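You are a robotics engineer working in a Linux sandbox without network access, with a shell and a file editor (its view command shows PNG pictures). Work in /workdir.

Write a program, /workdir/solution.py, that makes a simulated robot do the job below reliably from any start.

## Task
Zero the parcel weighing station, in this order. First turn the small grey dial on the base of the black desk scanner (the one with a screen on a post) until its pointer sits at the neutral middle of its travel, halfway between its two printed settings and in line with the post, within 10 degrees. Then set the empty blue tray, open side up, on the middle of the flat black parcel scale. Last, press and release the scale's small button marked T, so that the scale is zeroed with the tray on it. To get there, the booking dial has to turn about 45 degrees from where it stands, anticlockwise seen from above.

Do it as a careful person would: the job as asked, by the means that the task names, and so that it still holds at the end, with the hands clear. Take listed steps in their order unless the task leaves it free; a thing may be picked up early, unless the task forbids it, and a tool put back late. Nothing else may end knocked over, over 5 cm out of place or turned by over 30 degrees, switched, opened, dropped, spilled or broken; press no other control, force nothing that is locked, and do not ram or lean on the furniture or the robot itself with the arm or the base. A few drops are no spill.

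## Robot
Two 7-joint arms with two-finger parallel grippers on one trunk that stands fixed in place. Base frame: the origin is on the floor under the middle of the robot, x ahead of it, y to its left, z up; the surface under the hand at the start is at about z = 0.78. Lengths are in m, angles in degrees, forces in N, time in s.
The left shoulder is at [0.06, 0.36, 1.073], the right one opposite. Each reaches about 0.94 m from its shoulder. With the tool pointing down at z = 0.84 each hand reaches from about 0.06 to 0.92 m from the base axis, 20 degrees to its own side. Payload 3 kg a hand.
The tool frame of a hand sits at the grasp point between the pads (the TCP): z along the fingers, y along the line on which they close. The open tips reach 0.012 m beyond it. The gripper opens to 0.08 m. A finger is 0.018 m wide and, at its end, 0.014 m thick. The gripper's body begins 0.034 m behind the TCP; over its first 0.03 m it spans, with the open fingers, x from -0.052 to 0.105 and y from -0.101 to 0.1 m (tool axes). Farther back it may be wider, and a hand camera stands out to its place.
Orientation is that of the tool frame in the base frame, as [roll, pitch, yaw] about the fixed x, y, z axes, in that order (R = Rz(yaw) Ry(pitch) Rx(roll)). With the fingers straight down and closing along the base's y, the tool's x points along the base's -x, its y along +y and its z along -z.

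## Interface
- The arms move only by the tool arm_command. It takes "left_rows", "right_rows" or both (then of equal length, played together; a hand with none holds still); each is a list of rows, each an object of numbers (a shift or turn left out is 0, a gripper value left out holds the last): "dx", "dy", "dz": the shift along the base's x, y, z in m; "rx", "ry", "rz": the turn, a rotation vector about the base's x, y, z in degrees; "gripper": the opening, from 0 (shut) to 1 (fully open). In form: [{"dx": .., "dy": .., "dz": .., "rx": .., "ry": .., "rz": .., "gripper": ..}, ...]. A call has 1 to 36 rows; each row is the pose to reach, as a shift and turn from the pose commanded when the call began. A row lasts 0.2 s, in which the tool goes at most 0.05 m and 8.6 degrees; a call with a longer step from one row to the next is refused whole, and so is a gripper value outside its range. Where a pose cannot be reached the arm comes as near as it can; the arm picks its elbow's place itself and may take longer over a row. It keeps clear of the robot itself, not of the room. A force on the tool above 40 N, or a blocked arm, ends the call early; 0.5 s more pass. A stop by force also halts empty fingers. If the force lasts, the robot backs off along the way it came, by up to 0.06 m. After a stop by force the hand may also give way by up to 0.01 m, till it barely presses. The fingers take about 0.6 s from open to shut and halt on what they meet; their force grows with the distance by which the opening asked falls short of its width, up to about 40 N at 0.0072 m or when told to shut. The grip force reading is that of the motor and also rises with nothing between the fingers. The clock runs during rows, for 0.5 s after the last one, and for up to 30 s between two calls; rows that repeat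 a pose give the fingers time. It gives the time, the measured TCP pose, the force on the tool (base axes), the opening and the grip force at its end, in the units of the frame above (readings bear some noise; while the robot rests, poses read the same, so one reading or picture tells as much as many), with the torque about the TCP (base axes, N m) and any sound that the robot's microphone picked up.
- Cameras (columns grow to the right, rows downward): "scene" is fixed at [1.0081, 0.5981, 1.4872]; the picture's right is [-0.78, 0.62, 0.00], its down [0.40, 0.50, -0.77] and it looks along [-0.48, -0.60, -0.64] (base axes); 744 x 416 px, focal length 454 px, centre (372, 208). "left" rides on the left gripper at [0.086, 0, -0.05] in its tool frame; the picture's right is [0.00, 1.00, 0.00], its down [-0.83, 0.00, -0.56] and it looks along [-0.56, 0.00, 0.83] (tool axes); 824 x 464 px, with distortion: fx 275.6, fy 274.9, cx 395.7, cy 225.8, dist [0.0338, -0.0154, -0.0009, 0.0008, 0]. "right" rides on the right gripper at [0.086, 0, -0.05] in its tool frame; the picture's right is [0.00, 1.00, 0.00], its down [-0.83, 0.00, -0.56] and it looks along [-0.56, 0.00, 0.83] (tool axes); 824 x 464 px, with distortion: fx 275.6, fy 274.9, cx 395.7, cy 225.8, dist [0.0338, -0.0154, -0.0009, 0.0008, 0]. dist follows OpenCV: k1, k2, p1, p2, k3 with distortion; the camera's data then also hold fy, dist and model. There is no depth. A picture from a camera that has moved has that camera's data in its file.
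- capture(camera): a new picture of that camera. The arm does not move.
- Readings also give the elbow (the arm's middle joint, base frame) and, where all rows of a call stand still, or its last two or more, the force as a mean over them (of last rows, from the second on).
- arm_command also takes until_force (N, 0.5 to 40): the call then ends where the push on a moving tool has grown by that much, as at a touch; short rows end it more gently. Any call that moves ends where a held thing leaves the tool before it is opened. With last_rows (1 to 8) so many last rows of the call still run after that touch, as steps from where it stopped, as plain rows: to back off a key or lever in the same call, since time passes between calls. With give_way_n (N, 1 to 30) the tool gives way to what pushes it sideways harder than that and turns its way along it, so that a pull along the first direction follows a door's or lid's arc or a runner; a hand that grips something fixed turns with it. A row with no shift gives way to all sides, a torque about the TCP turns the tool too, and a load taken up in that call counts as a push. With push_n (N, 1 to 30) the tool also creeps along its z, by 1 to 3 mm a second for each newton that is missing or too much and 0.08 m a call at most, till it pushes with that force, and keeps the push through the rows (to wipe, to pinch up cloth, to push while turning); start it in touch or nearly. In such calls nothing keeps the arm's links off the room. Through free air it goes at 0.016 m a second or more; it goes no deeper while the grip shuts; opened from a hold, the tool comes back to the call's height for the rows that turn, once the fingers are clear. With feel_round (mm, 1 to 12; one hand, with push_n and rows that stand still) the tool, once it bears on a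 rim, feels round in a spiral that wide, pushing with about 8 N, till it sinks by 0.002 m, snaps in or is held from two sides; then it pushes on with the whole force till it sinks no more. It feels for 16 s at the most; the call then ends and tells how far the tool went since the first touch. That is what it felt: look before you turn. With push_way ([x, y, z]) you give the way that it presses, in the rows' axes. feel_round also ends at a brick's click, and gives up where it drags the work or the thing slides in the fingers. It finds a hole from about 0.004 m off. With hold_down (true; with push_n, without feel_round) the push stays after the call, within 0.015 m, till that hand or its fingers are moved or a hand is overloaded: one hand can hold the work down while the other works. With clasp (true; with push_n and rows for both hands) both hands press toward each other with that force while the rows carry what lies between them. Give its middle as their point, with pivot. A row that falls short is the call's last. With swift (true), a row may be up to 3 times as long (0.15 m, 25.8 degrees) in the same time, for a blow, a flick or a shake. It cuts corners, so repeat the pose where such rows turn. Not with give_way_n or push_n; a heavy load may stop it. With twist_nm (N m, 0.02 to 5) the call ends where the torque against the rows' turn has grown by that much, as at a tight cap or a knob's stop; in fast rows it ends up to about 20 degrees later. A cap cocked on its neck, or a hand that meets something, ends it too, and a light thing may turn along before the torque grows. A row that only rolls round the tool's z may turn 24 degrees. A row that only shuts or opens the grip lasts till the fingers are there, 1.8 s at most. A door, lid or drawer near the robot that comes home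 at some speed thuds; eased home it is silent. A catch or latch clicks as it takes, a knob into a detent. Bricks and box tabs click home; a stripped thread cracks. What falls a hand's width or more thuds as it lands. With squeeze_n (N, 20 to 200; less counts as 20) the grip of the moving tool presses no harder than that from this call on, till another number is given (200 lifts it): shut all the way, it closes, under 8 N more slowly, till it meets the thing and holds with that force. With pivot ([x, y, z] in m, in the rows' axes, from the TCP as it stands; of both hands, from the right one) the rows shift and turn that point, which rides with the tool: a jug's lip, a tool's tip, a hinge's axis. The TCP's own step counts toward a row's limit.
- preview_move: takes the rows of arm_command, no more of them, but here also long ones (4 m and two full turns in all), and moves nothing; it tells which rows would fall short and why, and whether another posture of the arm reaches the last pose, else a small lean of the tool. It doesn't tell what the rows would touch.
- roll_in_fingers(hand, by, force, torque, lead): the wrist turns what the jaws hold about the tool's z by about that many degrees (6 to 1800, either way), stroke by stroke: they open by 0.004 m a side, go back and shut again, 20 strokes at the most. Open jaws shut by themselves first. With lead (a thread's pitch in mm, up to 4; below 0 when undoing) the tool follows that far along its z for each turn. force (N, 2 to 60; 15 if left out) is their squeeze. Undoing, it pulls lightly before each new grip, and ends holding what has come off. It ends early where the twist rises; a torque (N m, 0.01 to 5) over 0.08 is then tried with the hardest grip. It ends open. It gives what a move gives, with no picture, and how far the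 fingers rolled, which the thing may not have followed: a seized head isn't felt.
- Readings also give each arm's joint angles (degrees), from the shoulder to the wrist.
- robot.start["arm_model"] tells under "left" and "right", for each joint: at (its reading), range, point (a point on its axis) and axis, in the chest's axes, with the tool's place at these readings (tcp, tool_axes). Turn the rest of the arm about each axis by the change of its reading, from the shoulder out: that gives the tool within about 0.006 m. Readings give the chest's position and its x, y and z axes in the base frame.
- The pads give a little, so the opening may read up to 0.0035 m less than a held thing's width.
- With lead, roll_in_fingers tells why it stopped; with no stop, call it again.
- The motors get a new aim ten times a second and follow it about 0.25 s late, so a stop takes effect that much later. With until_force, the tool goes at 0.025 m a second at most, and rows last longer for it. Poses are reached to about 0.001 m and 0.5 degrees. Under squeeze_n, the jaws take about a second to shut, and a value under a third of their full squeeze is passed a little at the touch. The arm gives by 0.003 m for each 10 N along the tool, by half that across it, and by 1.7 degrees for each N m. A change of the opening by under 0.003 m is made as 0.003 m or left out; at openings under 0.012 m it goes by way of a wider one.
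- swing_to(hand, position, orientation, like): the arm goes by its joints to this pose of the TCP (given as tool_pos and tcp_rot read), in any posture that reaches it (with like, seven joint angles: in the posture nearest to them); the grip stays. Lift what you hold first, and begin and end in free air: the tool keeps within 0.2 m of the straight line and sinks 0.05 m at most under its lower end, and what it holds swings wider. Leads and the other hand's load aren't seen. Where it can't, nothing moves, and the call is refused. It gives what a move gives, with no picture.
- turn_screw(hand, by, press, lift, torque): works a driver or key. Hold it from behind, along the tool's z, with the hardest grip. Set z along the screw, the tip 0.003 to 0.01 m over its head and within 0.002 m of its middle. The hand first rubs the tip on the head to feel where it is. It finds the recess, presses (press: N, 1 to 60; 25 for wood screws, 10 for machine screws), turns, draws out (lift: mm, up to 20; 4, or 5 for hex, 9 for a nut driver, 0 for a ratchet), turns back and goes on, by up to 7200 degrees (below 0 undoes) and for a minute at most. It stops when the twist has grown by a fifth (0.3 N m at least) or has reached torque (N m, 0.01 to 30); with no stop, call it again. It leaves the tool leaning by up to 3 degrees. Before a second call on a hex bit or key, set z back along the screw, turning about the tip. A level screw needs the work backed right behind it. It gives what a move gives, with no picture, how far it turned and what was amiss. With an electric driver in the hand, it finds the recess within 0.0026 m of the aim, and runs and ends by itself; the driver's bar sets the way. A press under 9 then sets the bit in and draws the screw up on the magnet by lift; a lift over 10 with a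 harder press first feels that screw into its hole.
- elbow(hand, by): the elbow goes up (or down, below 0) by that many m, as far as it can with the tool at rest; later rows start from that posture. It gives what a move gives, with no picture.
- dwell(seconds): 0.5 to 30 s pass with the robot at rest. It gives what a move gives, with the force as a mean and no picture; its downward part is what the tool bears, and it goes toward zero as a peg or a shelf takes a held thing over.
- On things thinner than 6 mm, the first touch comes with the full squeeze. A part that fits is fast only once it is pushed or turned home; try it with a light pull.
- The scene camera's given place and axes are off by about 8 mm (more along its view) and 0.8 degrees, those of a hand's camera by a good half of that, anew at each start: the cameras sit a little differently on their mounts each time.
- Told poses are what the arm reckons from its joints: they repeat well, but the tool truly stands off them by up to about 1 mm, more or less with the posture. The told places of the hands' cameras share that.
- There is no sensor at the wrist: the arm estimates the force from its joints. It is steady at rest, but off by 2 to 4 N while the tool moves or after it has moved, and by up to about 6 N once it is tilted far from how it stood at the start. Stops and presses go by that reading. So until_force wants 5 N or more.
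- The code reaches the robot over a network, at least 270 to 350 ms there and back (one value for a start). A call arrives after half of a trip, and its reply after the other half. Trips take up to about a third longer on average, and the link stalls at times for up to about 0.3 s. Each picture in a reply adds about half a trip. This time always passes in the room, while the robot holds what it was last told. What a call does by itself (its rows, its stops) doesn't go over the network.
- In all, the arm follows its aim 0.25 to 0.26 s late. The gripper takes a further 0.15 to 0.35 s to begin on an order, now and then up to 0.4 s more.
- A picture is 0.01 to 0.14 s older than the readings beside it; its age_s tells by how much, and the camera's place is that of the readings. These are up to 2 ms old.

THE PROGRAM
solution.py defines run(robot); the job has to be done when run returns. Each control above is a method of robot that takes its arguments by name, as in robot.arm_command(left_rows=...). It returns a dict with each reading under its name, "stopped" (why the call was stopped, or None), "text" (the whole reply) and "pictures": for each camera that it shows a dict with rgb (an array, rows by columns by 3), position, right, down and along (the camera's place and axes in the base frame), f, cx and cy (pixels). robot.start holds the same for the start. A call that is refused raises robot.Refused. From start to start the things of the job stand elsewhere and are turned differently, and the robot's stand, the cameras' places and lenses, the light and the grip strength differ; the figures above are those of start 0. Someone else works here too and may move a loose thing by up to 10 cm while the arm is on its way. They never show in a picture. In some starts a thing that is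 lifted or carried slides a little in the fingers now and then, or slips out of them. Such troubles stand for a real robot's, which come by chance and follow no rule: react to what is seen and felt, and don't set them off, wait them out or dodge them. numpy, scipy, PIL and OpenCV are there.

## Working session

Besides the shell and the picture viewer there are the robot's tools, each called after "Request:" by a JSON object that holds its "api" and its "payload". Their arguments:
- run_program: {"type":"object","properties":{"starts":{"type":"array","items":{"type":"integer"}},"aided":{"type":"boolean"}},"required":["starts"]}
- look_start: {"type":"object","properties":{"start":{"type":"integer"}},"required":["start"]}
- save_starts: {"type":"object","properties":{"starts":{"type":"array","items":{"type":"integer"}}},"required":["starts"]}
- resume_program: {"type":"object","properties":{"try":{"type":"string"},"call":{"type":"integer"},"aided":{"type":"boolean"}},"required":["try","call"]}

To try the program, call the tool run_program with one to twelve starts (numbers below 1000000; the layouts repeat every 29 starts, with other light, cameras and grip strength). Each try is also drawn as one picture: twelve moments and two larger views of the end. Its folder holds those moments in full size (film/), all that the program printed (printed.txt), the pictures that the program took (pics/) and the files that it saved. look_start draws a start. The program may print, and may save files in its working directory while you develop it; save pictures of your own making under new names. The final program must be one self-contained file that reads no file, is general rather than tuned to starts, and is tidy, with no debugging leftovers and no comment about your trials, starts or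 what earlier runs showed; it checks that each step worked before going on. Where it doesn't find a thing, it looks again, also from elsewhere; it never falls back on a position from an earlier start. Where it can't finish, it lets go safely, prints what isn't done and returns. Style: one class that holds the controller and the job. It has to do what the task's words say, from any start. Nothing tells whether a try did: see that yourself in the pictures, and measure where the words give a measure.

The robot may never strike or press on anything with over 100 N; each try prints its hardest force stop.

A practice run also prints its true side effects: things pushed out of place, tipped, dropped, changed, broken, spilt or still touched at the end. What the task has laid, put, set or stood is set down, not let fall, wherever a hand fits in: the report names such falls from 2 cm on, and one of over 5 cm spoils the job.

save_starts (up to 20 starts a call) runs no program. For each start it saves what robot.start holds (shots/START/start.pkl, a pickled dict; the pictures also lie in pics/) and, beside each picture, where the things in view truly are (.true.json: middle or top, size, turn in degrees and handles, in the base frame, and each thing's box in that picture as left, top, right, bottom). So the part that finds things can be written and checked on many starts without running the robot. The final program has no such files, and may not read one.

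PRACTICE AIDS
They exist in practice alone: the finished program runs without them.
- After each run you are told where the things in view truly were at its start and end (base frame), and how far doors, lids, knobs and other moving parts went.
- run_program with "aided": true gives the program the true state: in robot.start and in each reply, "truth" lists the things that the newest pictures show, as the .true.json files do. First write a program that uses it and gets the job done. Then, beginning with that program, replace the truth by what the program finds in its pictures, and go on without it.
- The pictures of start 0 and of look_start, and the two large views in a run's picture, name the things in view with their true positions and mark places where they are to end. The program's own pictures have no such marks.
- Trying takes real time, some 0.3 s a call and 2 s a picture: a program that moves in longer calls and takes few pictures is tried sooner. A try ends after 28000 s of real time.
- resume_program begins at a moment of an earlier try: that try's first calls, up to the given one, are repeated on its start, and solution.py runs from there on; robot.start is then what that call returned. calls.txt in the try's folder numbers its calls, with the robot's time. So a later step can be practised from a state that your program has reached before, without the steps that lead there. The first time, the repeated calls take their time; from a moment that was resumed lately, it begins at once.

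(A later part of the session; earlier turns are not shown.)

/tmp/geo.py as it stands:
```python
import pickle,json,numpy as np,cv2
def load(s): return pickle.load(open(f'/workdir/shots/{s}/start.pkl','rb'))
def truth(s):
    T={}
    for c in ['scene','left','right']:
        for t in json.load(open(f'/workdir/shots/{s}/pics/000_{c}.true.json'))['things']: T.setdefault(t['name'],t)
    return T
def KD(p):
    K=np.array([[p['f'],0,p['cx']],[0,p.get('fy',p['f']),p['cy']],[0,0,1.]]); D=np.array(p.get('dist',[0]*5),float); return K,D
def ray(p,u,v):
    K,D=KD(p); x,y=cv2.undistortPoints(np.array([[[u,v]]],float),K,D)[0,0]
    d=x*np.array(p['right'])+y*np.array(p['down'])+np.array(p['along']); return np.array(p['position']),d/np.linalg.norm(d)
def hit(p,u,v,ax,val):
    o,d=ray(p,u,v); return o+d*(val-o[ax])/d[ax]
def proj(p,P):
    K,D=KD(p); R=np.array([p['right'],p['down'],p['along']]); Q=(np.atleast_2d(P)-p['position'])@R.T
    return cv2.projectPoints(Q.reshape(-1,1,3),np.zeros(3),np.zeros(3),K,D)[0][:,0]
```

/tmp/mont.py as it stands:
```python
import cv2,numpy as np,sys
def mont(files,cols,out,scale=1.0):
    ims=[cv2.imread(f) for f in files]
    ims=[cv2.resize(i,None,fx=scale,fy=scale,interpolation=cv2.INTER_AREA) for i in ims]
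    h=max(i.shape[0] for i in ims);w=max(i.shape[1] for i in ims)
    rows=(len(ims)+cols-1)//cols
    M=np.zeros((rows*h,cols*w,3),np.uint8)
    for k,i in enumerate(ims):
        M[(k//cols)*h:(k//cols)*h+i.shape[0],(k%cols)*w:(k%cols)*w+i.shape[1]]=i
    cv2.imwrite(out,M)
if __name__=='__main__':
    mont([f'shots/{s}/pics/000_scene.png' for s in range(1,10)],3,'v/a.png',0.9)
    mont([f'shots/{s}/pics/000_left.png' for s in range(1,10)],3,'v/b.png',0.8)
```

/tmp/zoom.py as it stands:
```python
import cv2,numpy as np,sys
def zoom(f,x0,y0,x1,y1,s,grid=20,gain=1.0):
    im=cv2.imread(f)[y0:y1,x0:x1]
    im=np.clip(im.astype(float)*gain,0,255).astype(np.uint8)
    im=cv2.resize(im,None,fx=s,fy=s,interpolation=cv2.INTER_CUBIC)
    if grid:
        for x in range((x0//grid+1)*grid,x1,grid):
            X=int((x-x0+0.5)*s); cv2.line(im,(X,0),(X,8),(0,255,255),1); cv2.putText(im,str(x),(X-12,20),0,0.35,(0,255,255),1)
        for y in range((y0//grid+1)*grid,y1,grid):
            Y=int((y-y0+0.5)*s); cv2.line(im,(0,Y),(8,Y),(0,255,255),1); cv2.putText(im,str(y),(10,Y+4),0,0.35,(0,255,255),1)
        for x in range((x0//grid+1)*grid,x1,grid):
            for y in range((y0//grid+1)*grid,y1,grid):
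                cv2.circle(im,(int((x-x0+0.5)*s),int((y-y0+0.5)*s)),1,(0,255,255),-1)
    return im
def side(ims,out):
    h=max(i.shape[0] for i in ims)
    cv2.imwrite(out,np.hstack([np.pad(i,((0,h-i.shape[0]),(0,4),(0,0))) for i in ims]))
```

View /workdir/v/a.png

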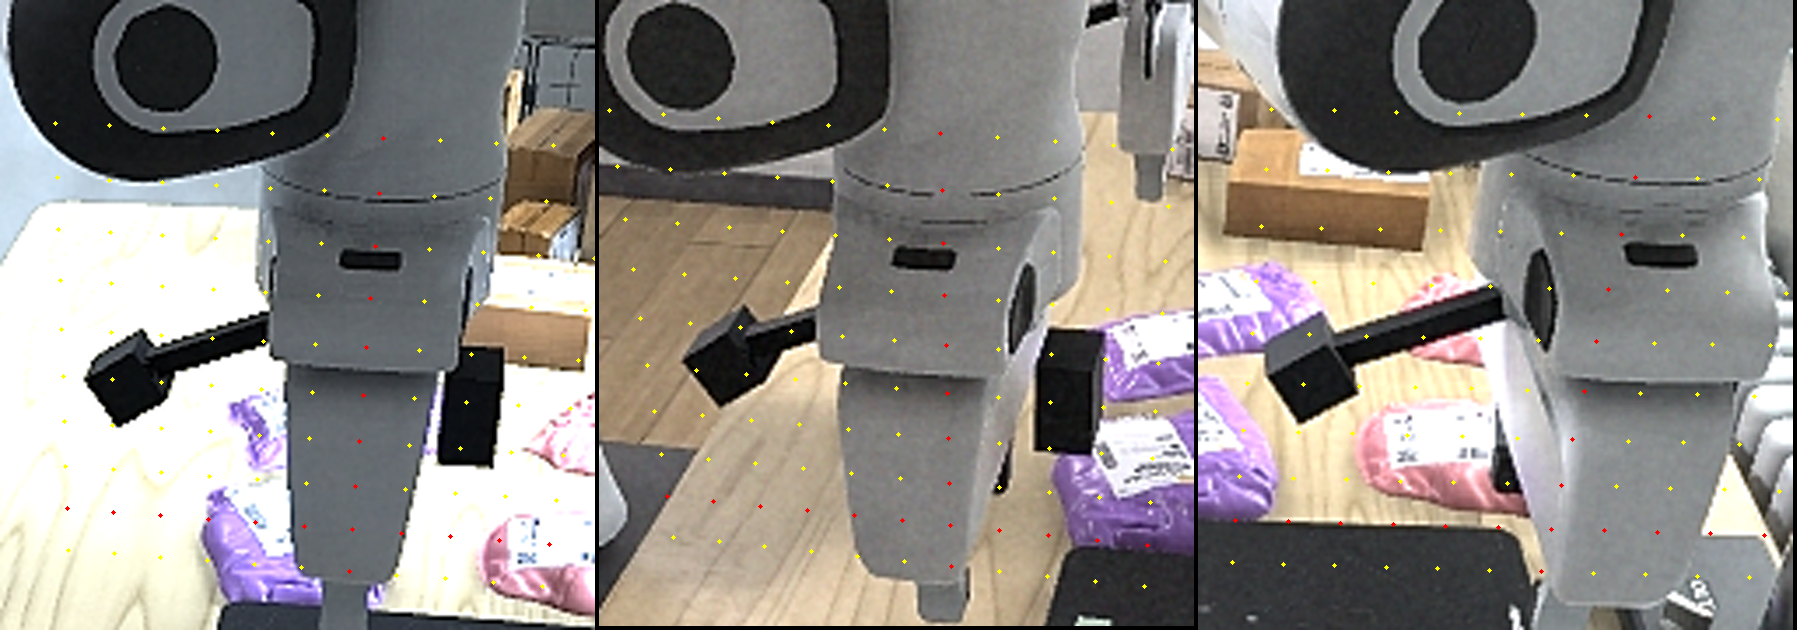

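```bash
cd /workdir; mkdir -p dev; cp /tmp/geo.py /tmp/zoom.py /tmp/mont.py dev/; cat > dev/kin.py <<'E'
import numpy as np
from scipy.spatial.transform import Rotation as Rot
from scipy.optimize import least_squares
class Arm:
    def __init__(s,start,hand):
        m=start['arm_model'][hand]; s.at=np.array(m['at']); s.rng=np.array(m['range'])
        C=np.array(start['chest axes']).T; c=np.array(start['chest position'])
        s.pt=np.array(m['point'])@C.T+c; s.ax=np.array(m['axis'])@C.T; s.ax/=np.linalg.norm(s.ax,axis=1)[:,None]
        s.tcp=C@m['tcp']+c; s.R=C@np.array(m['tool_axes']).T
    def fk(s,q,pts=False):
        R=np.eye(3); t=np.zeros(3); P=[]
        Rs=Rot.from_rotvec(s.ax*np.radians(np.array(q)-s.at)[:,None]).as_matrix()
        for i in range(7):
            P.append(R@s.pt[i]+t)
            t=t+R@(s.pt[i]-Rs[i]@s.pt[i]); R=R@Rs[i]
        return (R@s.tcp+t,R@s.R,np.array(P)) if pts else (R@s.tcp+t,R@s.R)
    def ik(s,p,R,q0,w=1e-5,margin=3):
        q0=np.clip(np.array(q0,float),s.rng[:,0]+margin+.1,s.rng[:,1]-margin-.1)
        def f(q):
            a,B=s.fk(q); return np.r_[a-p,0.3*Rot.from_matrix(B@R.T).as_rotvec(),w*(q-q0)]
        r=least_squares(f,q0,bounds=(s.rng[:,0]+margin,s.rng[:,1]-margin)); a,B=s.fk(r.x)
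        return r.x,np.linalg.norm(a-p),np.degrees(Rot.from_matrix(B@R.T).magnitude())
def tool(az,tilt,roll=0):
    # camera on the far side, fingers leaning by tilt toward azimuth az
    return (Rot.from_euler('z',az,degrees=True)*Rot.from_euler('y',-tilt,degrees=True)*Rot.from_euler('x',180,degrees=True)*Rot.from_euler('z',roll,degrees=True)).as_matrix()
E
python3 - <<'E'
import sys; sys.path.insert(0,'dev')
from geo import *; from kin import *
np.set_printoptions(precision=3,suppress=True,linewidth=150)
A=Arm(load(1),'left')
print(tool(0,45))
for az in [-45,-30,-15,0,10]:
  for tilt in [40,45,50,55]:
    best=None
    for x in np.arange(0.97,0.90,-0.002):
        q,e,a=A.ik(np.array([x,0.18,0.833]),tool(az,tilt),[10,60,0,40,0,20,-180],w=1e-6)
        if e<3e-4: best=(round(x,3),q);break
    print(az,tilt,best)
E
```

```text
[[ 0.707 -0.     0.707]
 [-0.    -1.    -0.   ]
 [ 0.707  0.    -0.707]]
-45 40 (np.float64(0.914), array([ -20.938,   95.415,   76.788,   49.408,  -68.645,   38.852, -206.   ]))
-45 45 (np.float64(0.908), array([ -24.662,   95.272,   74.46 ,   55.813,  -66.802,   31.409, -206.   ]))
-45 50 None
-45 55 None
-30 40 (np.float64(0.944), array([   1.361,   84.918,   27.268,   32.286,  -11.951,   28.471, -205.987]))
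-30 45 (np.float64(0.948), array([  -1.985,   86.99 ,   36.256,   34.187,  -20.474,   22.572, -205.996]))
-30 50 (np.float64(0.952), array([  -3.999,   93.929,   52.425,   29.14 ,  -36.733,   20.823, -206.   ]))
-30 55 (np.float64(0.95), array([  -7.921,   93.924,   54.841,   36.325,  -39.61 ,   12.855, -206.   ]))
-15 40 (np.float64(0.948), array([  10.16 ,   83.631,    3.432,   31.901,    0.579,   24.63 , -186.124]))
-15 45 (np.float64(0.952), array([   9.749,   84.281,    4.582,   33.418,    0.494,   17.524, -187.073]))
-15 50 (np.float64(0.954), array([   9.252,   85.472,    6.214,   34.085,    0.098,   10.76 , -188.205]))
-15 55 (np.float64(0.954), array([   8.596,   87.164,    8.585,   34.001,   -0.97 ,    4.314, -189.464]))
0 40 (np.float64(0.946), array([  15.625,   82.566,  -10.389,   33.912,   -2.557,   25.132, -160.174]))
0 45 (np.float64(0.952), array([  15.693,   86.323,  -12.963,   29.673,   -2.944,   21.005, -157.673]))
0 50 (np.float64(0.954), array([  17.173,   86.46 ,  -17.556,   32.701,   -2.092,   13.619, -154.37 ]))
0 55 (np.float64(0.956), array([  17.38 ,   91.458,  -23.871,   26.761,    0.04 ,   10.488, -150.447]))
10 40 (np.float64(0.942), array([  18.966,   82.459,  -17.879,   34.107,   -4.832,   28.77 , -144.277]))
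10 45 (np.float64(0.948), array([  19.566,   85.077,  -21.933,   32.091,   -5.663,   24.481, -140.254]))
10 50 (np.float64(0.952), array([  20.409,   87.492,  -27.269,   30.77 ,   -6.222,   20.125, -135.157]))
10 55 (np.float64(0.954), array([  22.172,   89.324,  -34.849,   31.483,   -5.606,   15.221, -128.884]))
```

```bash
cd /workdir; cat > dev/base.py <<'E'
import time, pickle
import numpy as np
from scipy.spatial.transform import Rotation as Rot
np.set_printoptions(precision=4,suppress=True,linewidth=150)
def tool(az,tilt,roll=0):
    return (Rot.from_euler('z',az,degrees=True)*Rot.from_euler('y',-tilt,degrees=True)*Rot.from_euler('x',180,degrees=True)*Rot.from_euler('z',roll,degrees=True)).as_matrix()
class X:
    def __init__(s,robot):
        s.r=robot; s.last=robot.start; s.n=0; s.log=[]
    def pose(s,h):
        return np.array(s.last[h+'_tool_pos']),Rot.from_euler('xyz',s.last[h+'_tcp_rot'],degrees=True).as_matrix()
    def rows(s,h,p,R=None,rv=None,step=0.04,turn=7.5,grip=None):
        p0,R0=s.pose(h); d=np.array(p)-p0
        if rv is None: rv=np.zeros(3) if R is None else Rot.from_matrix(R@R0.T).as_rotvec(degrees=True)
        rv=np.array(rv,float)
        n=int(max(1,np.ceil(np.linalg.norm(d)/step),np.ceil(np.linalg.norm(rv)/turn)))
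        out=[]
        for k in range(1,n+1):
            r=dict(zip(['dx','dy','dz','rx','ry','rz'],map(float,np.r_[d,rv]*k/n)))
            if grip is not None: r['gripper']=grip
            out.append(r)
        return out
    def go(s,h,p,R=None,rv=None,step=0.04,turn=7.5,grip=None,hold=0,**kw):
        rows=s.rows(h,p,R,rv,step,turn,grip); rows+=rows[-1:]*hold
        s.last=s.r.arm_command(**{h+'_rows':rows},**kw); s.show(h); return s.last
    def show(s,h):
        L=s.last
        print('t',L['t'],h,L[h+'_tool_pos'],L[h+'_tcp_rot'],'F',L[h+'_wrist_force'],'T',L[h+'_torque'],'w',L[h+'_gripper_width'],L[h+'_grip_force'],'q',L[h+'_joint angles'],'stop',L['stopped'],'pics',list(L.get('pictures',{})))
        extra=[l for l in L['text'].split('\n') if not l.startswith(('left_','right_','t:','chest'))]
        if extra: print('   ',extra)
    def snap(s,cam,name):
        r=s.r.capture(camera=cam); s.log.append((name,cam,r))
        pickle.dump(s.log,open('log.pkl','wb')); return r
def truth(r,name):
    for t in r.get('truth',[]):
        if t['name']==name: return t
E
cat dev/base.py > solution.py; cat >> solution.py <<'E'
def run(robot):
    x=X(robot); print(type(robot.start['truth']), [m for m in dir(robot) if not m.startswith('_')])
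    T=robot.start['truth']
    D=np.array(truth(robot.start,'booking dial')['centre']); print(D)
    x.go('left',[0.48,0.33,1.05],rv=[0,0,-170])
    print(x.last['text'])
    x.go('left',[0.55,D[1]+0.02,1.0],tool(0,25))
    x.snap('left','a')
    x.go('left',[0.72,D[1],0.98],tool(0,45))
    x.snap('left','b')
    x.go('left',[D[0]-0.09,D[1],0.92],tool(0,45))
    x.snap('left','c')
    for az,tilt in [(0,40),(0,45),(0,50),(-15,45),(-30,45)]:
        p0,R0=x.pose('left'); rv=Rot.from_matrix(tool(az,tilt)@R0.T).as_rotvec(degrees=True)
        rows=[dict(zip(['dx','dy','dz','rx','ry','rz'],map(float,np.r_[np.array([xx,D[1],0.833])-p0,rv]))) for xx in np.arange(0.92,0.966,0.004)]
        r=robot.preview_move(left_rows=rows); print(az,tilt,r['text'], list(r.keys()))
    x.go('left',[D[0]-0.04,D[1],0.87],tool(0,45),step=0.02)
    x.snap('left','d'); x.snap('scene','d')
    x.go('left',[D[0]-0.02,D[1],0.855],tool(0,45),step=0.01)
    x.snap('left','e'); x.snap('scene','e')
    x.go('left',[D[0]-0.06,D[1]+0.03,0.865],tool(-20,45),step=0.02)
    x.snap('left','f')
    x.go('left',[D[0]-0.07,D[1]-0.04,0.865],tool(20,45),step=0.02)
    x.snap('left','g')
    x.go('left',[D[0]-0.1,D[1],0.86],tool(0,55),step=0.02)
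    x.snap('left','h')
    x.go('left',[0.7,D[1]+0.05,0.98],tool(0,45))
E
```

```text
(no output)
```

Request:
{"api": "run_program", "payload": {"starts": [1], "aided": true}}

```text
start 1: the program ran to its end; ended at 29 s after 25 calls; force stops 0; side effects: none; picture: runs/003_start1/film.png
truly, at the start (base frame, m): booking dial middle [0.965, 0.18, 0.819], turned to 45.0 degrees (shut -45.0, open 45.0); weighing tray middle [0.401, -0.248, 0.795], turned -100.0 degrees; parcel scale pan top [0.738, 0.18, 0.808], turned -90.0 degrees; parcel scale tare button middle [0.605, 0.099, 0.809], slid to -0.0 (shut 0.0, open 0.002); mailing bag middle [0.615, 0.441, 0.793], turned -164.0 degrees; ink pad middle [0.693, -0.16, 0.787], turned -90.0 degrees; delivery card middle [0.58, -0.06, 0.78], turned -90.0 degrees; ink pad lid middle [0.766, -0.16, 0.784], turned to 178.0 degrees (shut 0.0, open 178.0); rubber stamp middle [0.72, -0.03, 0.819], turned -90.0 degrees; parcel scale middle [0.72, 0.18, 0.794], turned -90.0 degrees; stained parcel middle [0.39, 0.0, 0.832], turned -90.0 degrees; print key middle [0.898, -0.1, 0.858], slid to -0.0 (shut 0.0, open 0.003); scanner trigger middle [0.959, -0.25, 0.885], slid to -0.0 (shut 0.0, open 0.004); printer lid latch middle [0.933, -0.105, 0.864], slid to -0.0 (shut 0.0, open 0.006); printer power switch middle [0.897, -0.02, 0.859], turned to -12.0 degrees (shut -12.0, open 12.0)
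truly, at the end (base frame, m): booking dial middle [0.965, 0.18, 0.819], turned to 45.0 degrees (shut -45.0, open 45.0); weighing tray middle [0.401, -0.248, 0.795], turned -100.0 degrees; parcel scale pan top [0.738, 0.18, 0.808], turned -90.0 degrees; parcel scale tare button middle [0.605, 0.099, 0.809], slid to -0.0 (shut 0.0, open 0.002); parcel scale middle [0.72, 0.18, 0.794], turned -90.0 degrees; desk scanner middle [0.889, 0.18, 1.032], turned -90.0 degrees; mailing bag middle [0.615, 0.441, 0.793], turned -164.0 degrees; rubber stamp middle [0.72, -0.03, 0.819], turned -90.0 degrees; scanner power switch middle [0.975, 0.275, 0.814], turned to -12.0 degrees (shut -12.0, open 12.0); mailing bag middle [0.879, 0.432, 0.796], turned -104.0 degrees; printer power switch middle [0.897, -0.02, 0.859], turned to -12.0 degrees (shut -12.0, open 12.0); ink pad middle [0.693, -0.16, 0.787], turned -90.0 degrees; clear key middle [0.975, 0.085, 0.813], slid to -0.0 (shut 0.0, open 0.003); delivery card middle [0.58, -0.06, 0.78], turned -90.0 degrees; ink pad lid middle [0.766, -0.16, 0.784], turned to 178.0 degrees (shut 0.0, open 178.0); stained parcel middle [0.39, 0.0, 0.832], turned -90.0 degrees
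truly, parts that move: booking dial turns from -45 (shut) to 45 (open) degrees: 45 at the start, 45 to 45 on the way, 45 at the end; parcel scale tare button slides from 0 (shut) to 2 (open) mm: -0 at the start, -0 to -0 on the way, -0 at the end; ink pad lid turns from 0 (shut) to 178 (open) degrees: 178 at the start, 178 to 178 on the way, 178 at the end; print key slides from 0 (shut) to 3 (open) mm: -0 at the start, -0 to -0 on the way, -0 at the end; scanner trigger slides from 0 (shut) to 4 (open) mm: -0 at the start, -0 to -0 on the way, -0 at the end; printer lid latch slides from 0 (shut) to 6 (open) mm: -0 at the start, -0 to -0 on the way, -0 at the end; printer power switch turns from -12 (shut) to 12 (open) degrees: -12 at the start, -12 to -12 on the way, -12 at the end; scanner power switch turns from -12 (shut) to 12 (open) degrees: -12 at the start, -12 to -12 on the way, -12 at the end
hand would fall short', 'truth', 'pictures']
0 45 left hand would fall short: row 10, 11, 12 (row 10: the arm is stretched; short by 0.004 m and 0.0 degrees; no clear posture reaches the last pose from here) ['stopped', 'text', 'left hand would fall short', 'truth', 'pictures']
0 50 left hand would fall short: row 11, 12 (row 11: the arm is stretched; short by 0.006 m and 0.0 degrees; no clear posture reaches the last pose from here) ['stopped', 'text', 'left hand would fall short', 'truth', 'pictures']
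-15 45 left hand would fall short: row 10, 11, 12 (row 10: the arm is stretched; short by 0.004 m and 0.0 degrees; no clear posture reaches the last pose from here) ['stopped', 'text', 'left hand would fall short', 'truth', 'pictures']
-30 45 left hand would fall short: row 10, 11, 12 (row 10: joint 7 at its end (1 is at the shoulder); short by 0.006 m and 0.0 degrees; no clear posture reaches the last pose from here) ['stopped', 'text', 'left hand would fall short', 'truth', 'pictures']
t 16.0 left [0.9252, 0.1802, 0.871] [-179.8, -44.9, -0.2] F [-1.6, -1.4, 2.1] T [0.2, -0.01, 0.17] w 0.0799 0.0 q [5.0, 66.9, 8.8, 57.4, -49.1, 15.6, -132.0] stop None pics []
    ["left joints allow a turn about the tool's z of: [80.0, -310.0]"]
t 18.6 left [0.9446, 0.1802, 0.8547] [180.0, -45.4, -0.1] F [-1.3, 0.1, 0.1] T [0.0, -0.25, 0.06] w 0.0799 0.1 q [5.1, 76.3, 12.0, 43.7, -45.7, 19.3, -138.9] stop None pics []
    ["left joints allow a turn about the tool's z of: [70.0, -300.0]"]
t 21.0 left [0.905, 0.2093, 0.8653] [179.9, -44.8, -19.8] F [-0.2, -1.4, 0.0] T [0.12, 0.01, 0.08] w 0.0799 0.1 q [-12.7, 67.1, 29.6, 68.6, -47.7, 8.2, -165.3] stop None pics []
    ["left joints allow a turn about the tool's z of: [50.0, -360.0]"]
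t 23.9 left [0.8953, 0.1399, 0.8642] [-179.9, -44.9, 20.1] F [0.1, -1.1, 0.2] T [0.16, -0.03, 0.05] w 0.0799 0.1 q [21.1, 63.3, -8.1, 60.9, -46.9, 27.5, -103.2] stop None pics []
    ["left joints allow a turn about the tool's z of: [110.0, -260.0]"]
t 26.2 left [0.8651, 0.1804, 0.8601] [179.4, -55.1, 0.6] F [-1.0, -1.2, -0.6] T [0.15, -0.24, 0.04] w 0.0799 0.0 q [37.4, 68.6, -49.5, 71.7, -68.5, -16.4, -67.0] stop None pics []
    ["left joints allow a turn about the tool's z of: [180.0, -360.0]"]
t 29.3 left [0.6997, 0.23, 0.9805] [-179.7, -45.2, -0.3] F [-1.7, -0.3, 0.8] T [0.01, -0.35, 0.06] w 0.0799 0.2 q [53.8, 30.2, -56.2, 112.3, -97.7, -16.2, -63.2] stop None pics []
    ["left joints allow a turn about the tool's z of: [210.0, -180.0]"]
```

```bash
cd /workdir; ls -R runs/003_start1 | head -80; cat runs/003_start1/printed.txt | head -60; cat runs/003_start1/calls.txt | cut -c1-200
```

```text
runs/003_start1:
calls.txt
film
film.png
log.pkl
pics
printed.txt
solution.py

runs/003_start1/film:
00_0s.png
01_5s.png
02_5s.png
03_12s.png
04_12s.png
05_17s.png
06_17s.png
07_19s.png
08_19s.png
09_26s.png
10_26s.png
11_29s.png

runs/003_start1/pics:
000_left.json
000_left.png
000_right.json
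000_right.png
000_scene.json
000_scene.png
004_left.json
004_left.png
006_left.json
006_left.png
009_left.json
009_left.png
016_left.json
016_left.png
017_scene.json
017_scene.png
019_left.json
019_left.png
020_scene.json
020_scene.png
022_left.json
022_left.png
024_left.json
024_left.png
027_left.json
027_left.png
<class 'list'> ['Refused', 'start']
[0.965 0.18  0.819]
t 5.4 left [0.4803, 0.3299, 1.0497] [-179.9, 0.0, 10.0] F [-1.2, -1.6, -0.1] T [0.18, -0.27, 0.09] w 0.0799 0.0 q [18.6, -21.1, -13.9, 143.6, -6.0, 57.1, -161.1] stop None pics []
    ["left joints allow a turn about the tool's z of: [50.0, -330.0]"]
t: 5.4
left_tool_pos: [0.4803, 0.3299, 1.0497]
left_tcp_rot: [-179.9, 0.0, 10.0]
left_wrist_force: [-1.2, -1.6, -0.1]
left_torque: [0.18, -0.27, 0.09]
left_gripper_width: 0.0799
left_grip_force: 0.0
left_joint angles: [18.6, -21.1, -13.9, 143.6, -6.0, 57.1, -161.1]
left_elbow: [0.029, 0.3909, 1.397]
right_tool_pos: [0.5738, -0.2113, 1.1063]
right_tcp_rot: [180.0, -0.1, 180.0]
right_wrist_force: [0.5, -0.9, -1.5]
right_torque: [0.1, 0.04, -0.03]
right_gripper_width: 0.0799
right_grip_force: 0.1
right_joint angles: [11.1, -3.6, 4.9, 117.5, 0.4, 66.2, 15.9]
right_elbow: [0.1199, -0.3411, 1.394]
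left joints allow a turn about the tool's z of: [50.0, -330.0]
chest position: [0.0003, -0.0001, 1.0729]
chest axes: [[1.0, -0.0001, -0.0001], [0.0001, 1.0, 0.0001], [0.0001, -0.0001, 1.0]]
t 7.3 left [0.5501, 0.1998, 1.0008] [-179.9, -24.9, 0.0] F [-0.6, -1.9, 0.6] T [0.01, -0.09, 0.12] w 0.0799 0.0 q [19.3, -7.0, -2.1, 146.3, -24.4, 18.4, -141.1] stop None pics []
    ["left joints allow a turn about the tool's z of: [70.0, -320.0]"]
t 9.7 left [0.7194, 0.1803, 0.9795] [179.6, -45.1, 0.2] F [-0.9, -1.6, -0.2] T [0.06, -0.25, 0.01] w 0.0799 0.0 q [23.4, 21.7, -14.9, 114.0, -78.3, 2.6, -91.0] stop None pics []
    ["left joints allow a turn about the tool's z of: [120.0, -340.0]"]
t 12.1 left [0.8754, 0.1804, 0.9199] [-179.8, -44.8, -0.2] F [-1.4, -1.8, -0.5] T [0.19, -0.1, 0.17] w 0.0799 0.0 q [6.8, 50.2, 3.7, 79.0, -54.2, 10.5, -121.8] stop None pics []
    ["left joints allow a turn about the tool's z of: [90.0, -320.0]"]
0 40 left hand would fall short: row 9, 10, 11, 12 (row 9: the arm is stretched; short by 0.005 m and 0.0 degrees; no clear posture reaches the last pose from here) ['stopped', 'text', 'left hand would fall short', 'truth', 'pictures']
0 45 left hand would fall short: row 10, 11, 12 (row 10: the arm is stretched; short by 0.004 m and 0.0 degrees; no clear posture reaches the last pose from here) ['stopped', 'text', 'left hand would fall short', 'truth', 'pictures']
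0 50 left hand would fall short: row 11, 12 (row 11: the arm is stretched; short by 0.006 m and 0.0 degrees; no clear posture reaches the last pose from here) ['stopped', 'text', 'left hand would fall short', 'truth', 'pictures']
-15 45 left hand would fall short: row 10, 11, 12 (row 10: the arm is stretched; short by 0.004 m and 0.0 degrees; no clear posture reaches the last pose from here) ['stopped', 'text', 'left hand would fall short', 'truth', 'pictures']
-30 45 left hand would fall short: row 10, 11, 12 (row 10: joint 7 at its end (1 is at the shoulder); short by 0.006 m and 0.0 degrees; no clear posture reaches the last pose from here) ['stopped', 'text', 'left hand would fall short', 'truth', 'pictures']
t 16.0 left [0.9252, 0.1802, 0.871] [-179.8, -44.9, -0.2] F [-1.6, -1.4, 2.1] T [0.2, -0.01, 0.17] w 0.0799 0.0 q [5.0, 66.9, 8.8, 57.4, -49.1, 15.6, -132.0] stop None pics []
    ["left joints allow a turn about the tool's z of: [80.0, -310.0]"]
t 18.6 left [0.9446, 0.1802, 0.8547] [180.0, -45.4, -0.1] F [-1.3, 0.1, 0.1] T [0.0, -0.25, 0.06] w 0.0799 0.1 q [5.1, 76.3, 12.0, 43.7, -45.7, 19.3, -138.9] stop None pics []
    ["left joints allow a turn about the tool's z of: [70.0, -300.0]"]
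t 21.0 left [0.905, 0.2093, 0.8653] [179.9, -44.8, -19.8] F [-0.2, -1.4, 0.0] T [0.12, 0.01, 0.08] w 0.0799 0.1 q [-12.7, 67.1, 29.6, 68.6, -47.7, 8.2, -165.3] stop None pics []
    ["left joints allow a turn about the tool's z of: [50.0, -360.0]"]
t 23.9 left [0.8953, 0.1399, 0.8642] [-179.9, -44.9, 20.1] F [0.1, -1.1, 0.2] T [0.16, -0.03, 0.05] w 0.0799 0.1 q [21.1, 63.3, -8.1, 60.9, -46.9, 27.5, -103.2] stop None pics []
    ["left joints allow a turn about the tool's z of: [110.0, -260.0]"]
t 26.2 left [0.8651, 0.1804, 0.8601] [179.4, -55.1, 0.6] F [-1.0, -1.2, -0.6] T [0.15, -0.24, 0.04] w 0.0799 0.0 q [37.4, 68.6, -49.5, 71.7, -68.5, -16.4, -67.0] stop None pics []
    ["left joints allow a turn about the tool's z of: [180.0, -360.0]"]
t 29.3 left [0.6997, 0.23, 0.9805] [-179.7, -45.2, -0.3] F [-1.7, -0.3, 0.8] T [0.01, -0.35, 0.06] w 0.0799 0.2 q [53.8, 30.2, -56.2, 112.3, -97.7, -16.2, -63.2] stop None pics []
    ["left joints allow a turn about the tool's z of: [210.0, -180.0]"]
1 5.4 s arm_command
2 7.3 s arm_command
3 7.7 s capture
4 9.7 s arm_command
5 10.0 s capture
6 12.1 s arm_command
7 12.4 s capture
8 12.9 s preview_move
9 13.3 s preview_move
10 13.6 s preview_move
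11 14.0 s preview_move
12 14.3 s preview_move
13 16.0 s arm_command
14 16.3 s capture
15 16.8 s capture
16 18.6 s arm_command
17 18.9 s capture
18 19.4 s capture
19 21.0 s arm_command
20 21.4 s capture
21 23.9 s arm_command
22 24.2 s capture
23 26.2 s arm_command
24 26.6 s capture
25 29.3 s arm_command
```

View /workdir/runs/003_start1/film.png

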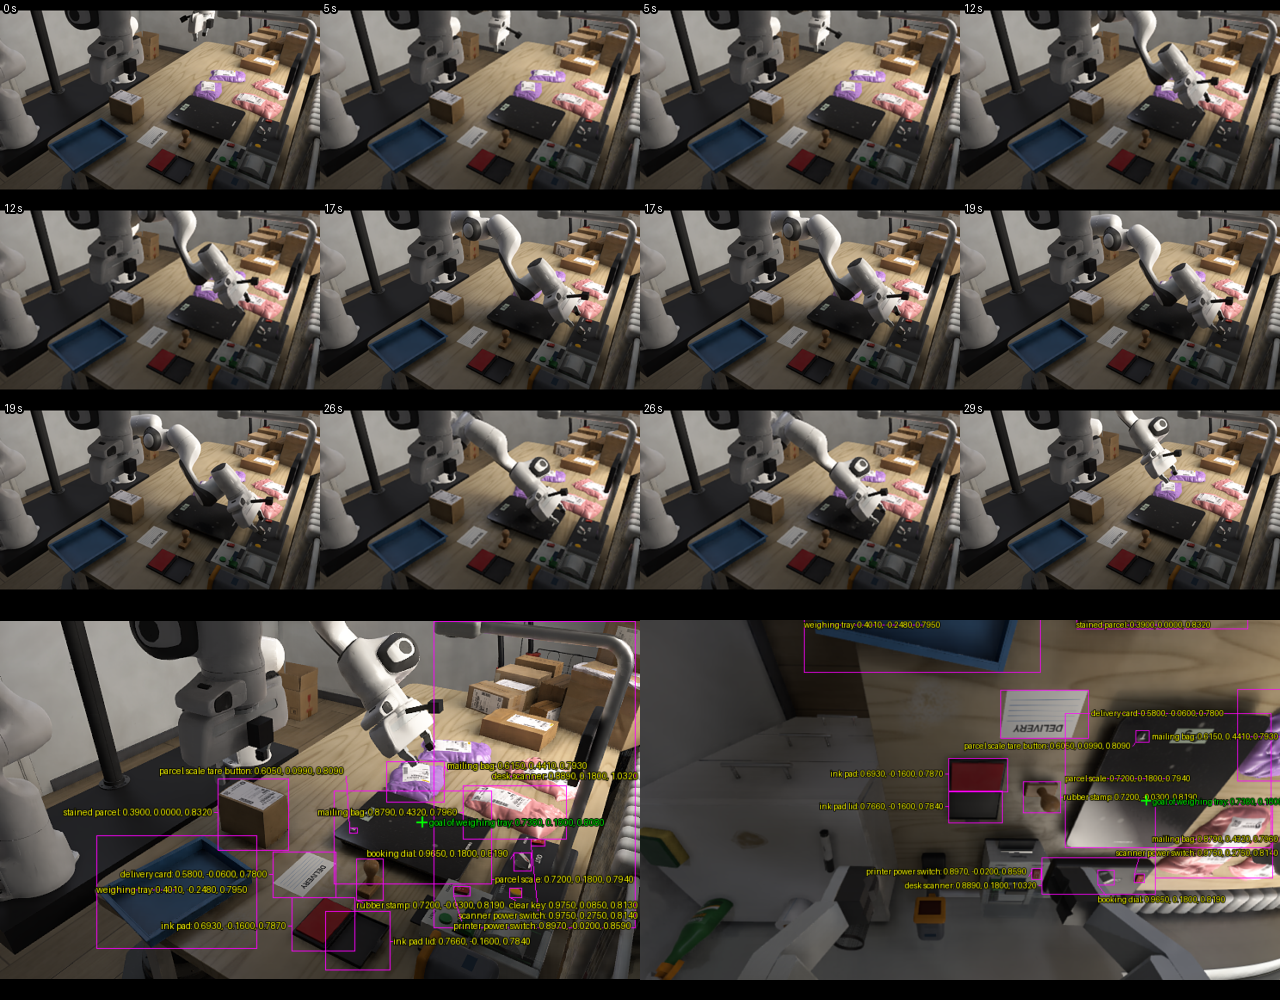

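```bash
cd /workdir; python3 - <<'E'
import sys; sys.path.insert(0,'dev')
from mont import mont
d='runs/003_start1/pics/'
mont([d+f'{n:03d}_left.png' for n in [4,6,9,16,19,22,24,27]],2,'v/a.png',1.0)
E
```

```text
(no output)
```

View /workdir/v/a.png

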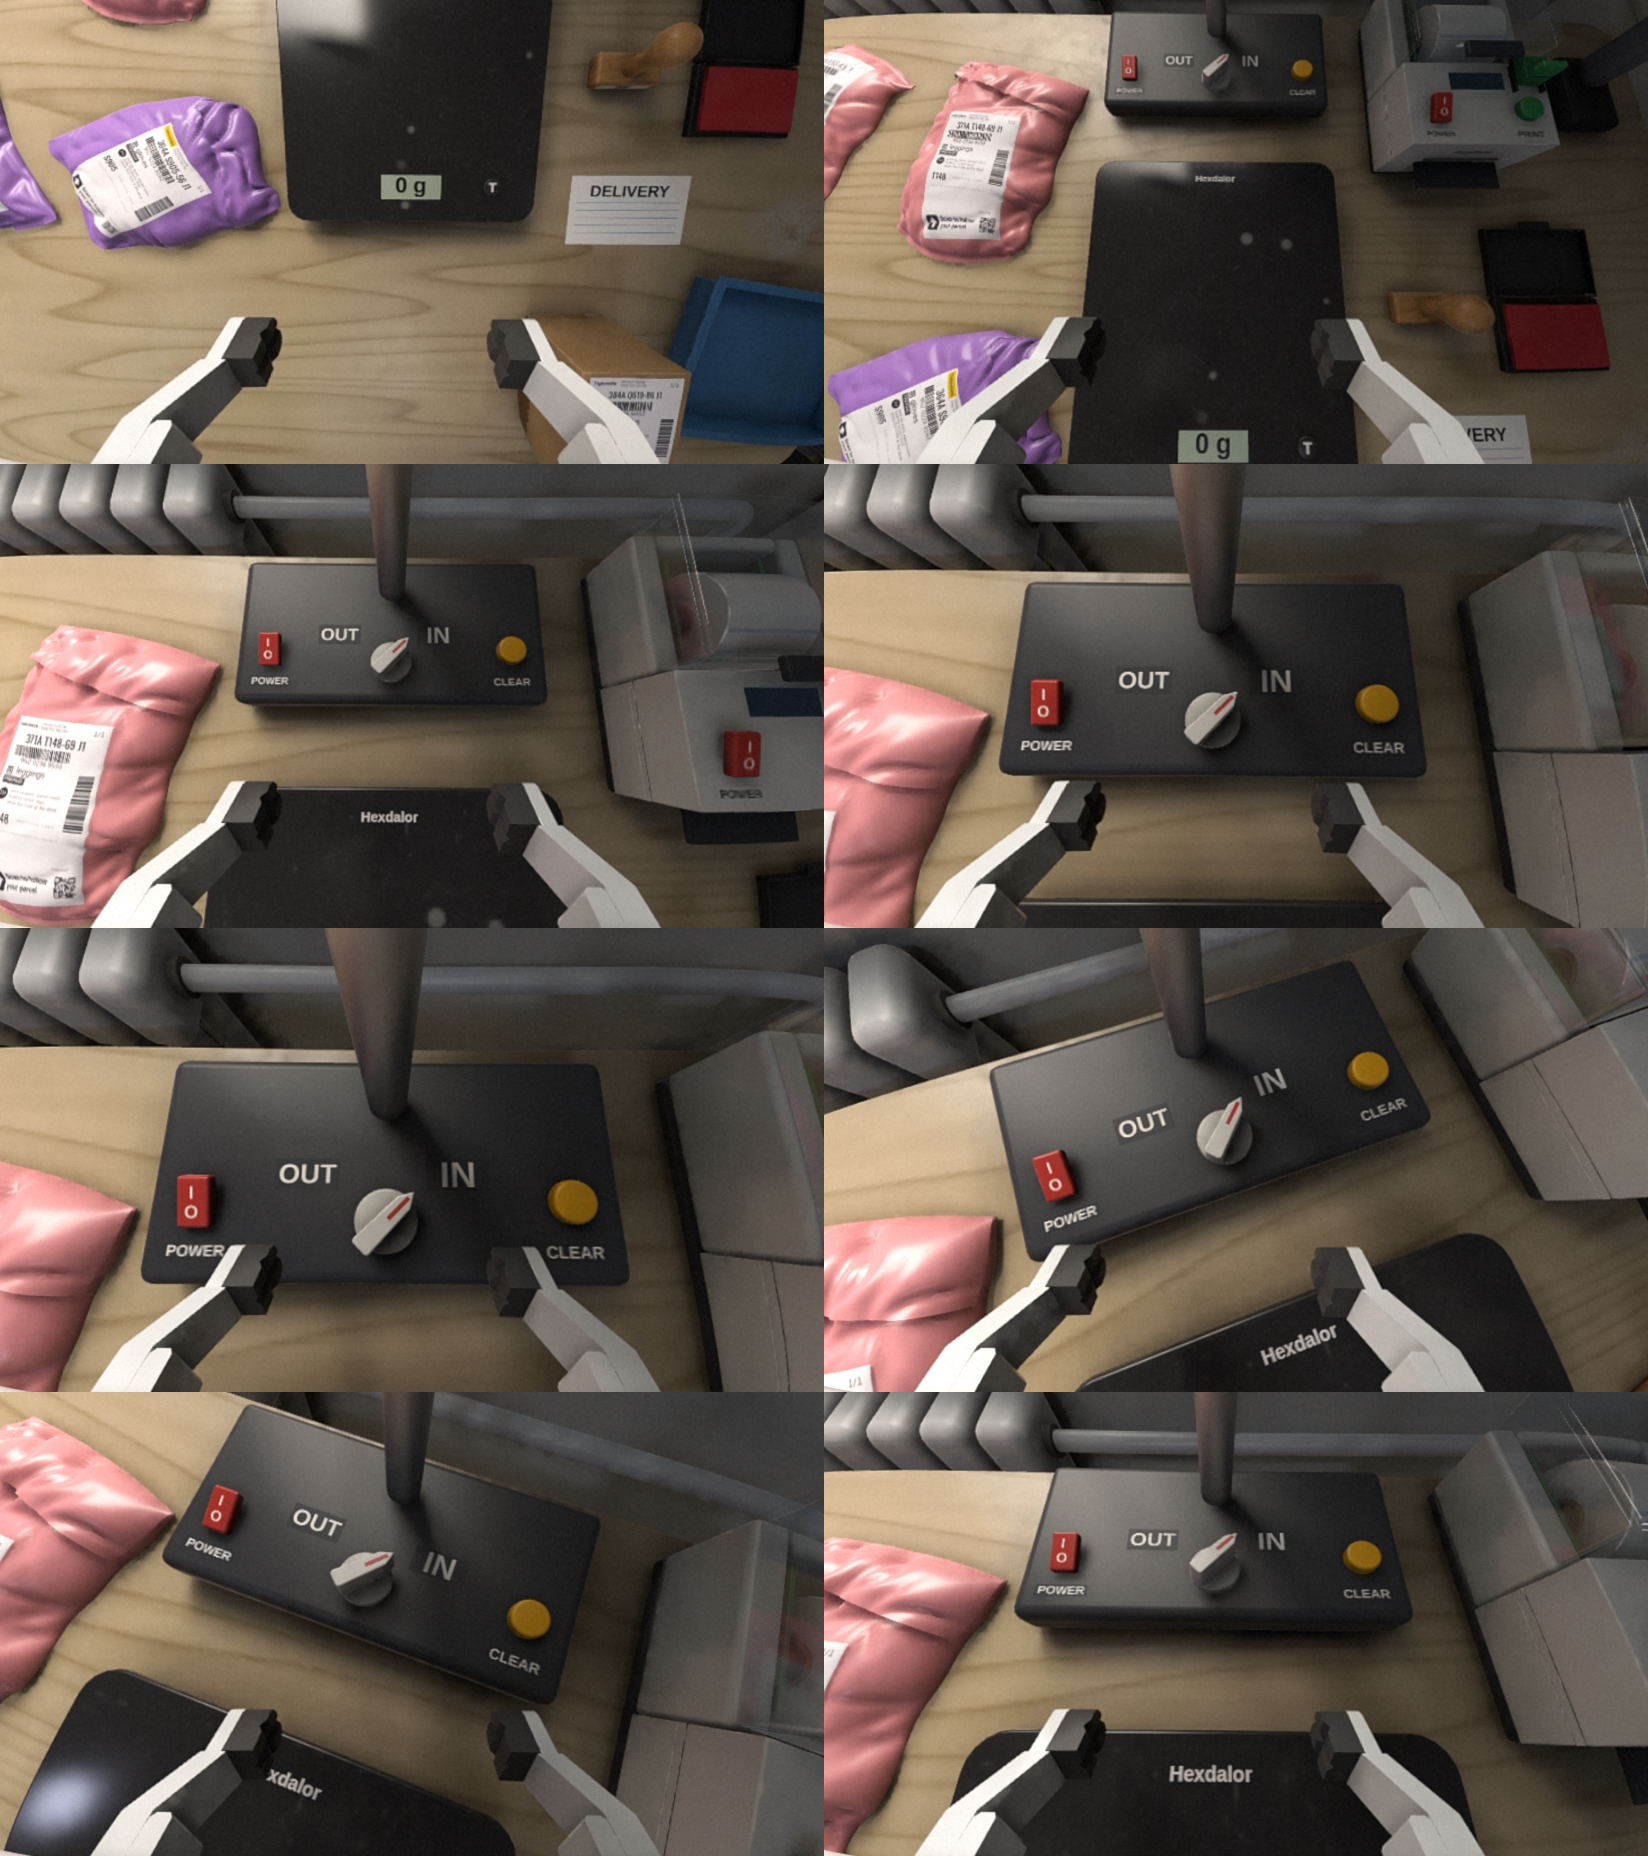

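```bash
cd /workdir; cat > dev/ba.py <<'E'
import numpy as np,cv2,pickle,sys
from scipy.spatial.transform import Rotation as Rot
from scipy.optimize import least_squares
from geo import *
def corrected(p,c):
    R=np.array([p['right'],p['down'],p['along']]).T
    U,_,V=np.linalg.svd(R); R=U@V
    q=dict(p); q['position']=np.array(p['position'])+R@c[:3]; R2=R@Rot.from_rotvec(c[3:]).as_matrix()
    q['right'],q['down'],q['along']=R2.T; return q
def rays(p,uv):
    K,D=KD(p); xy=cv2.undistortPoints(np.array(uv,float).reshape(-1,1,2),K,D)[:,0]
    return np.c_[xy,np.ones(len(xy))]
def tri(ps,uvs):
    A=np.zeros((3,3));b=np.zeros(3)
    for p,uv in zip(ps,uvs):
        o,d=ray(p,*uv); M=np.eye(3)-np.outer(d,d); A+=M;b+=M@o
    X=np.linalg.solve(A,b); return X,[np.round(proj(p,X)[0]-uv,1) for p,uv in zip(ps,uvs)]
def handeye(P):
    sift=cv2.SIFT_create(contrastThreshold=0.02); F=[]
    for p in P:
        g=cv2.cvtColor(p['rgb'],cv2.COLOR_RGB2GRAY); m=np.full(g.shape,255,np.uint8); m[300:,70:320]=0; m[300:,460:700]=0
        k,d=sift.detectAndCompute(g,m); F.append((rays(p,[x.pt for x in k]),d))
    M=[]
    for i in range(len(P)):
        for j in range(i):
            ms=[a for a,b in cv2.BFMatcher().knnMatch(F[i][1],F[j][1],k=2) if a.distance<0.7*b.distance]
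            if len(ms)>5: M.append((i,j,F[i][0][[m.queryIdx for m in ms]],F[j][0][[m.trainIdx for m in ms]]))
    def res(c):
        Q=[corrected(p,c) for p in P]; out=[]
        for i,j,a,b in M:
            Ra=np.array([Q[i][k] for k in('right','down','along')]);Rb=np.array([Q[j][k] for k in('right','down','along')])
            A=a@Ra;B=b@Rb;t=Q[j]['position']-Q[i]['position']
            na=np.cross(t,A);nb=np.cross(t,B)
            out.append(275*np.sum(na*B,1)/np.sqrt(np.sum(na**2,1)+np.sum(nb**2,1)))
        return np.r_[np.concatenate(out),c[:3]/0.005,c[3:]/0.01]
    r=least_squares(res,np.zeros(6),loss='cauchy',f_scale=2,x_scale=0.01); r=least_squares(res,r.x,loss='cauchy',f_scale=.5,x_scale=0.01)
    print('n',len(r.fun),'med',np.median(abs(r.fun)),'before',np.median(abs(res(np.zeros(6)))),'t mm',r.x[:3]*1e3,'rot deg',np.degrees(r.x[3:]))
    return r.x
E
python3 - <<'E'
import sys; sys.path.insert(0,'dev')
from ba import *; from zoom import *
np.set_printoptions(precision=4,suppress=True,linewidth=150)
L=pickle.load(open('runs/003_start1/log.pkl','rb'))
P=[r['pictures']['left'] for n,c,r in L if c=='left']
print(L[3][2].keys(), L[3][2]['text'])
print([t for t in L[3][2]['truth'] if 'scanner' in t['name'] or 'clear' in t['name']])
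c=handeye(P); np.save('dev/c1.npy',c)
d='runs/003_start1/pics/'
side([zoom(d+'019_left.png',340,245,430,345,7,10),zoom(d+'024_left.png',320,135,410,235,7,10),zoom(d+'027_left.png',345,120,435,220,7,10)],'v/a.png')
side([zoom(d+'004_left.png',200,300,300,410,8,10,1.5),zoom(d+'004_left.png',470,300,570,410,8,10,1.5)],'v/b.png')
E
```

```text
dict_keys(['stopped', 'text', 'taken', 'truth', 'pictures']) taken
[{'name': 'desk scanner', 'centre': [0.889, 0.18, 1.032], 'size': [0.25, 0.337, 0.504], 'yaw': -90.0, 'tilt': 0, 'foot_top_z': [0.78, 1.284]}, {'name': 'scanner power switch', 'centre': [0.975, 0.275, 0.814], 'moves': 'turns', 'axis': [0.0, 1.0, 0.0], 'pivot': [0.975, 0.275, 0.812], 'now': -12.0, 'shut_open': [-12.0, 12.0]}, {'name': 'clear key', 'centre': [0.975, 0.085, 0.813], 'moves': 'slides', 'axis': [0.0, 0.0, -1.0], 'now': -0.0, 'shut_open': [0.0, 0.003]}]
n 1635 med 0.3622921177471311 before 1.2886087782311104 t mm [ 4.3975 -3.444  -6.3614] rot deg [ 0.2034 -0.0286 -0.2332]
```

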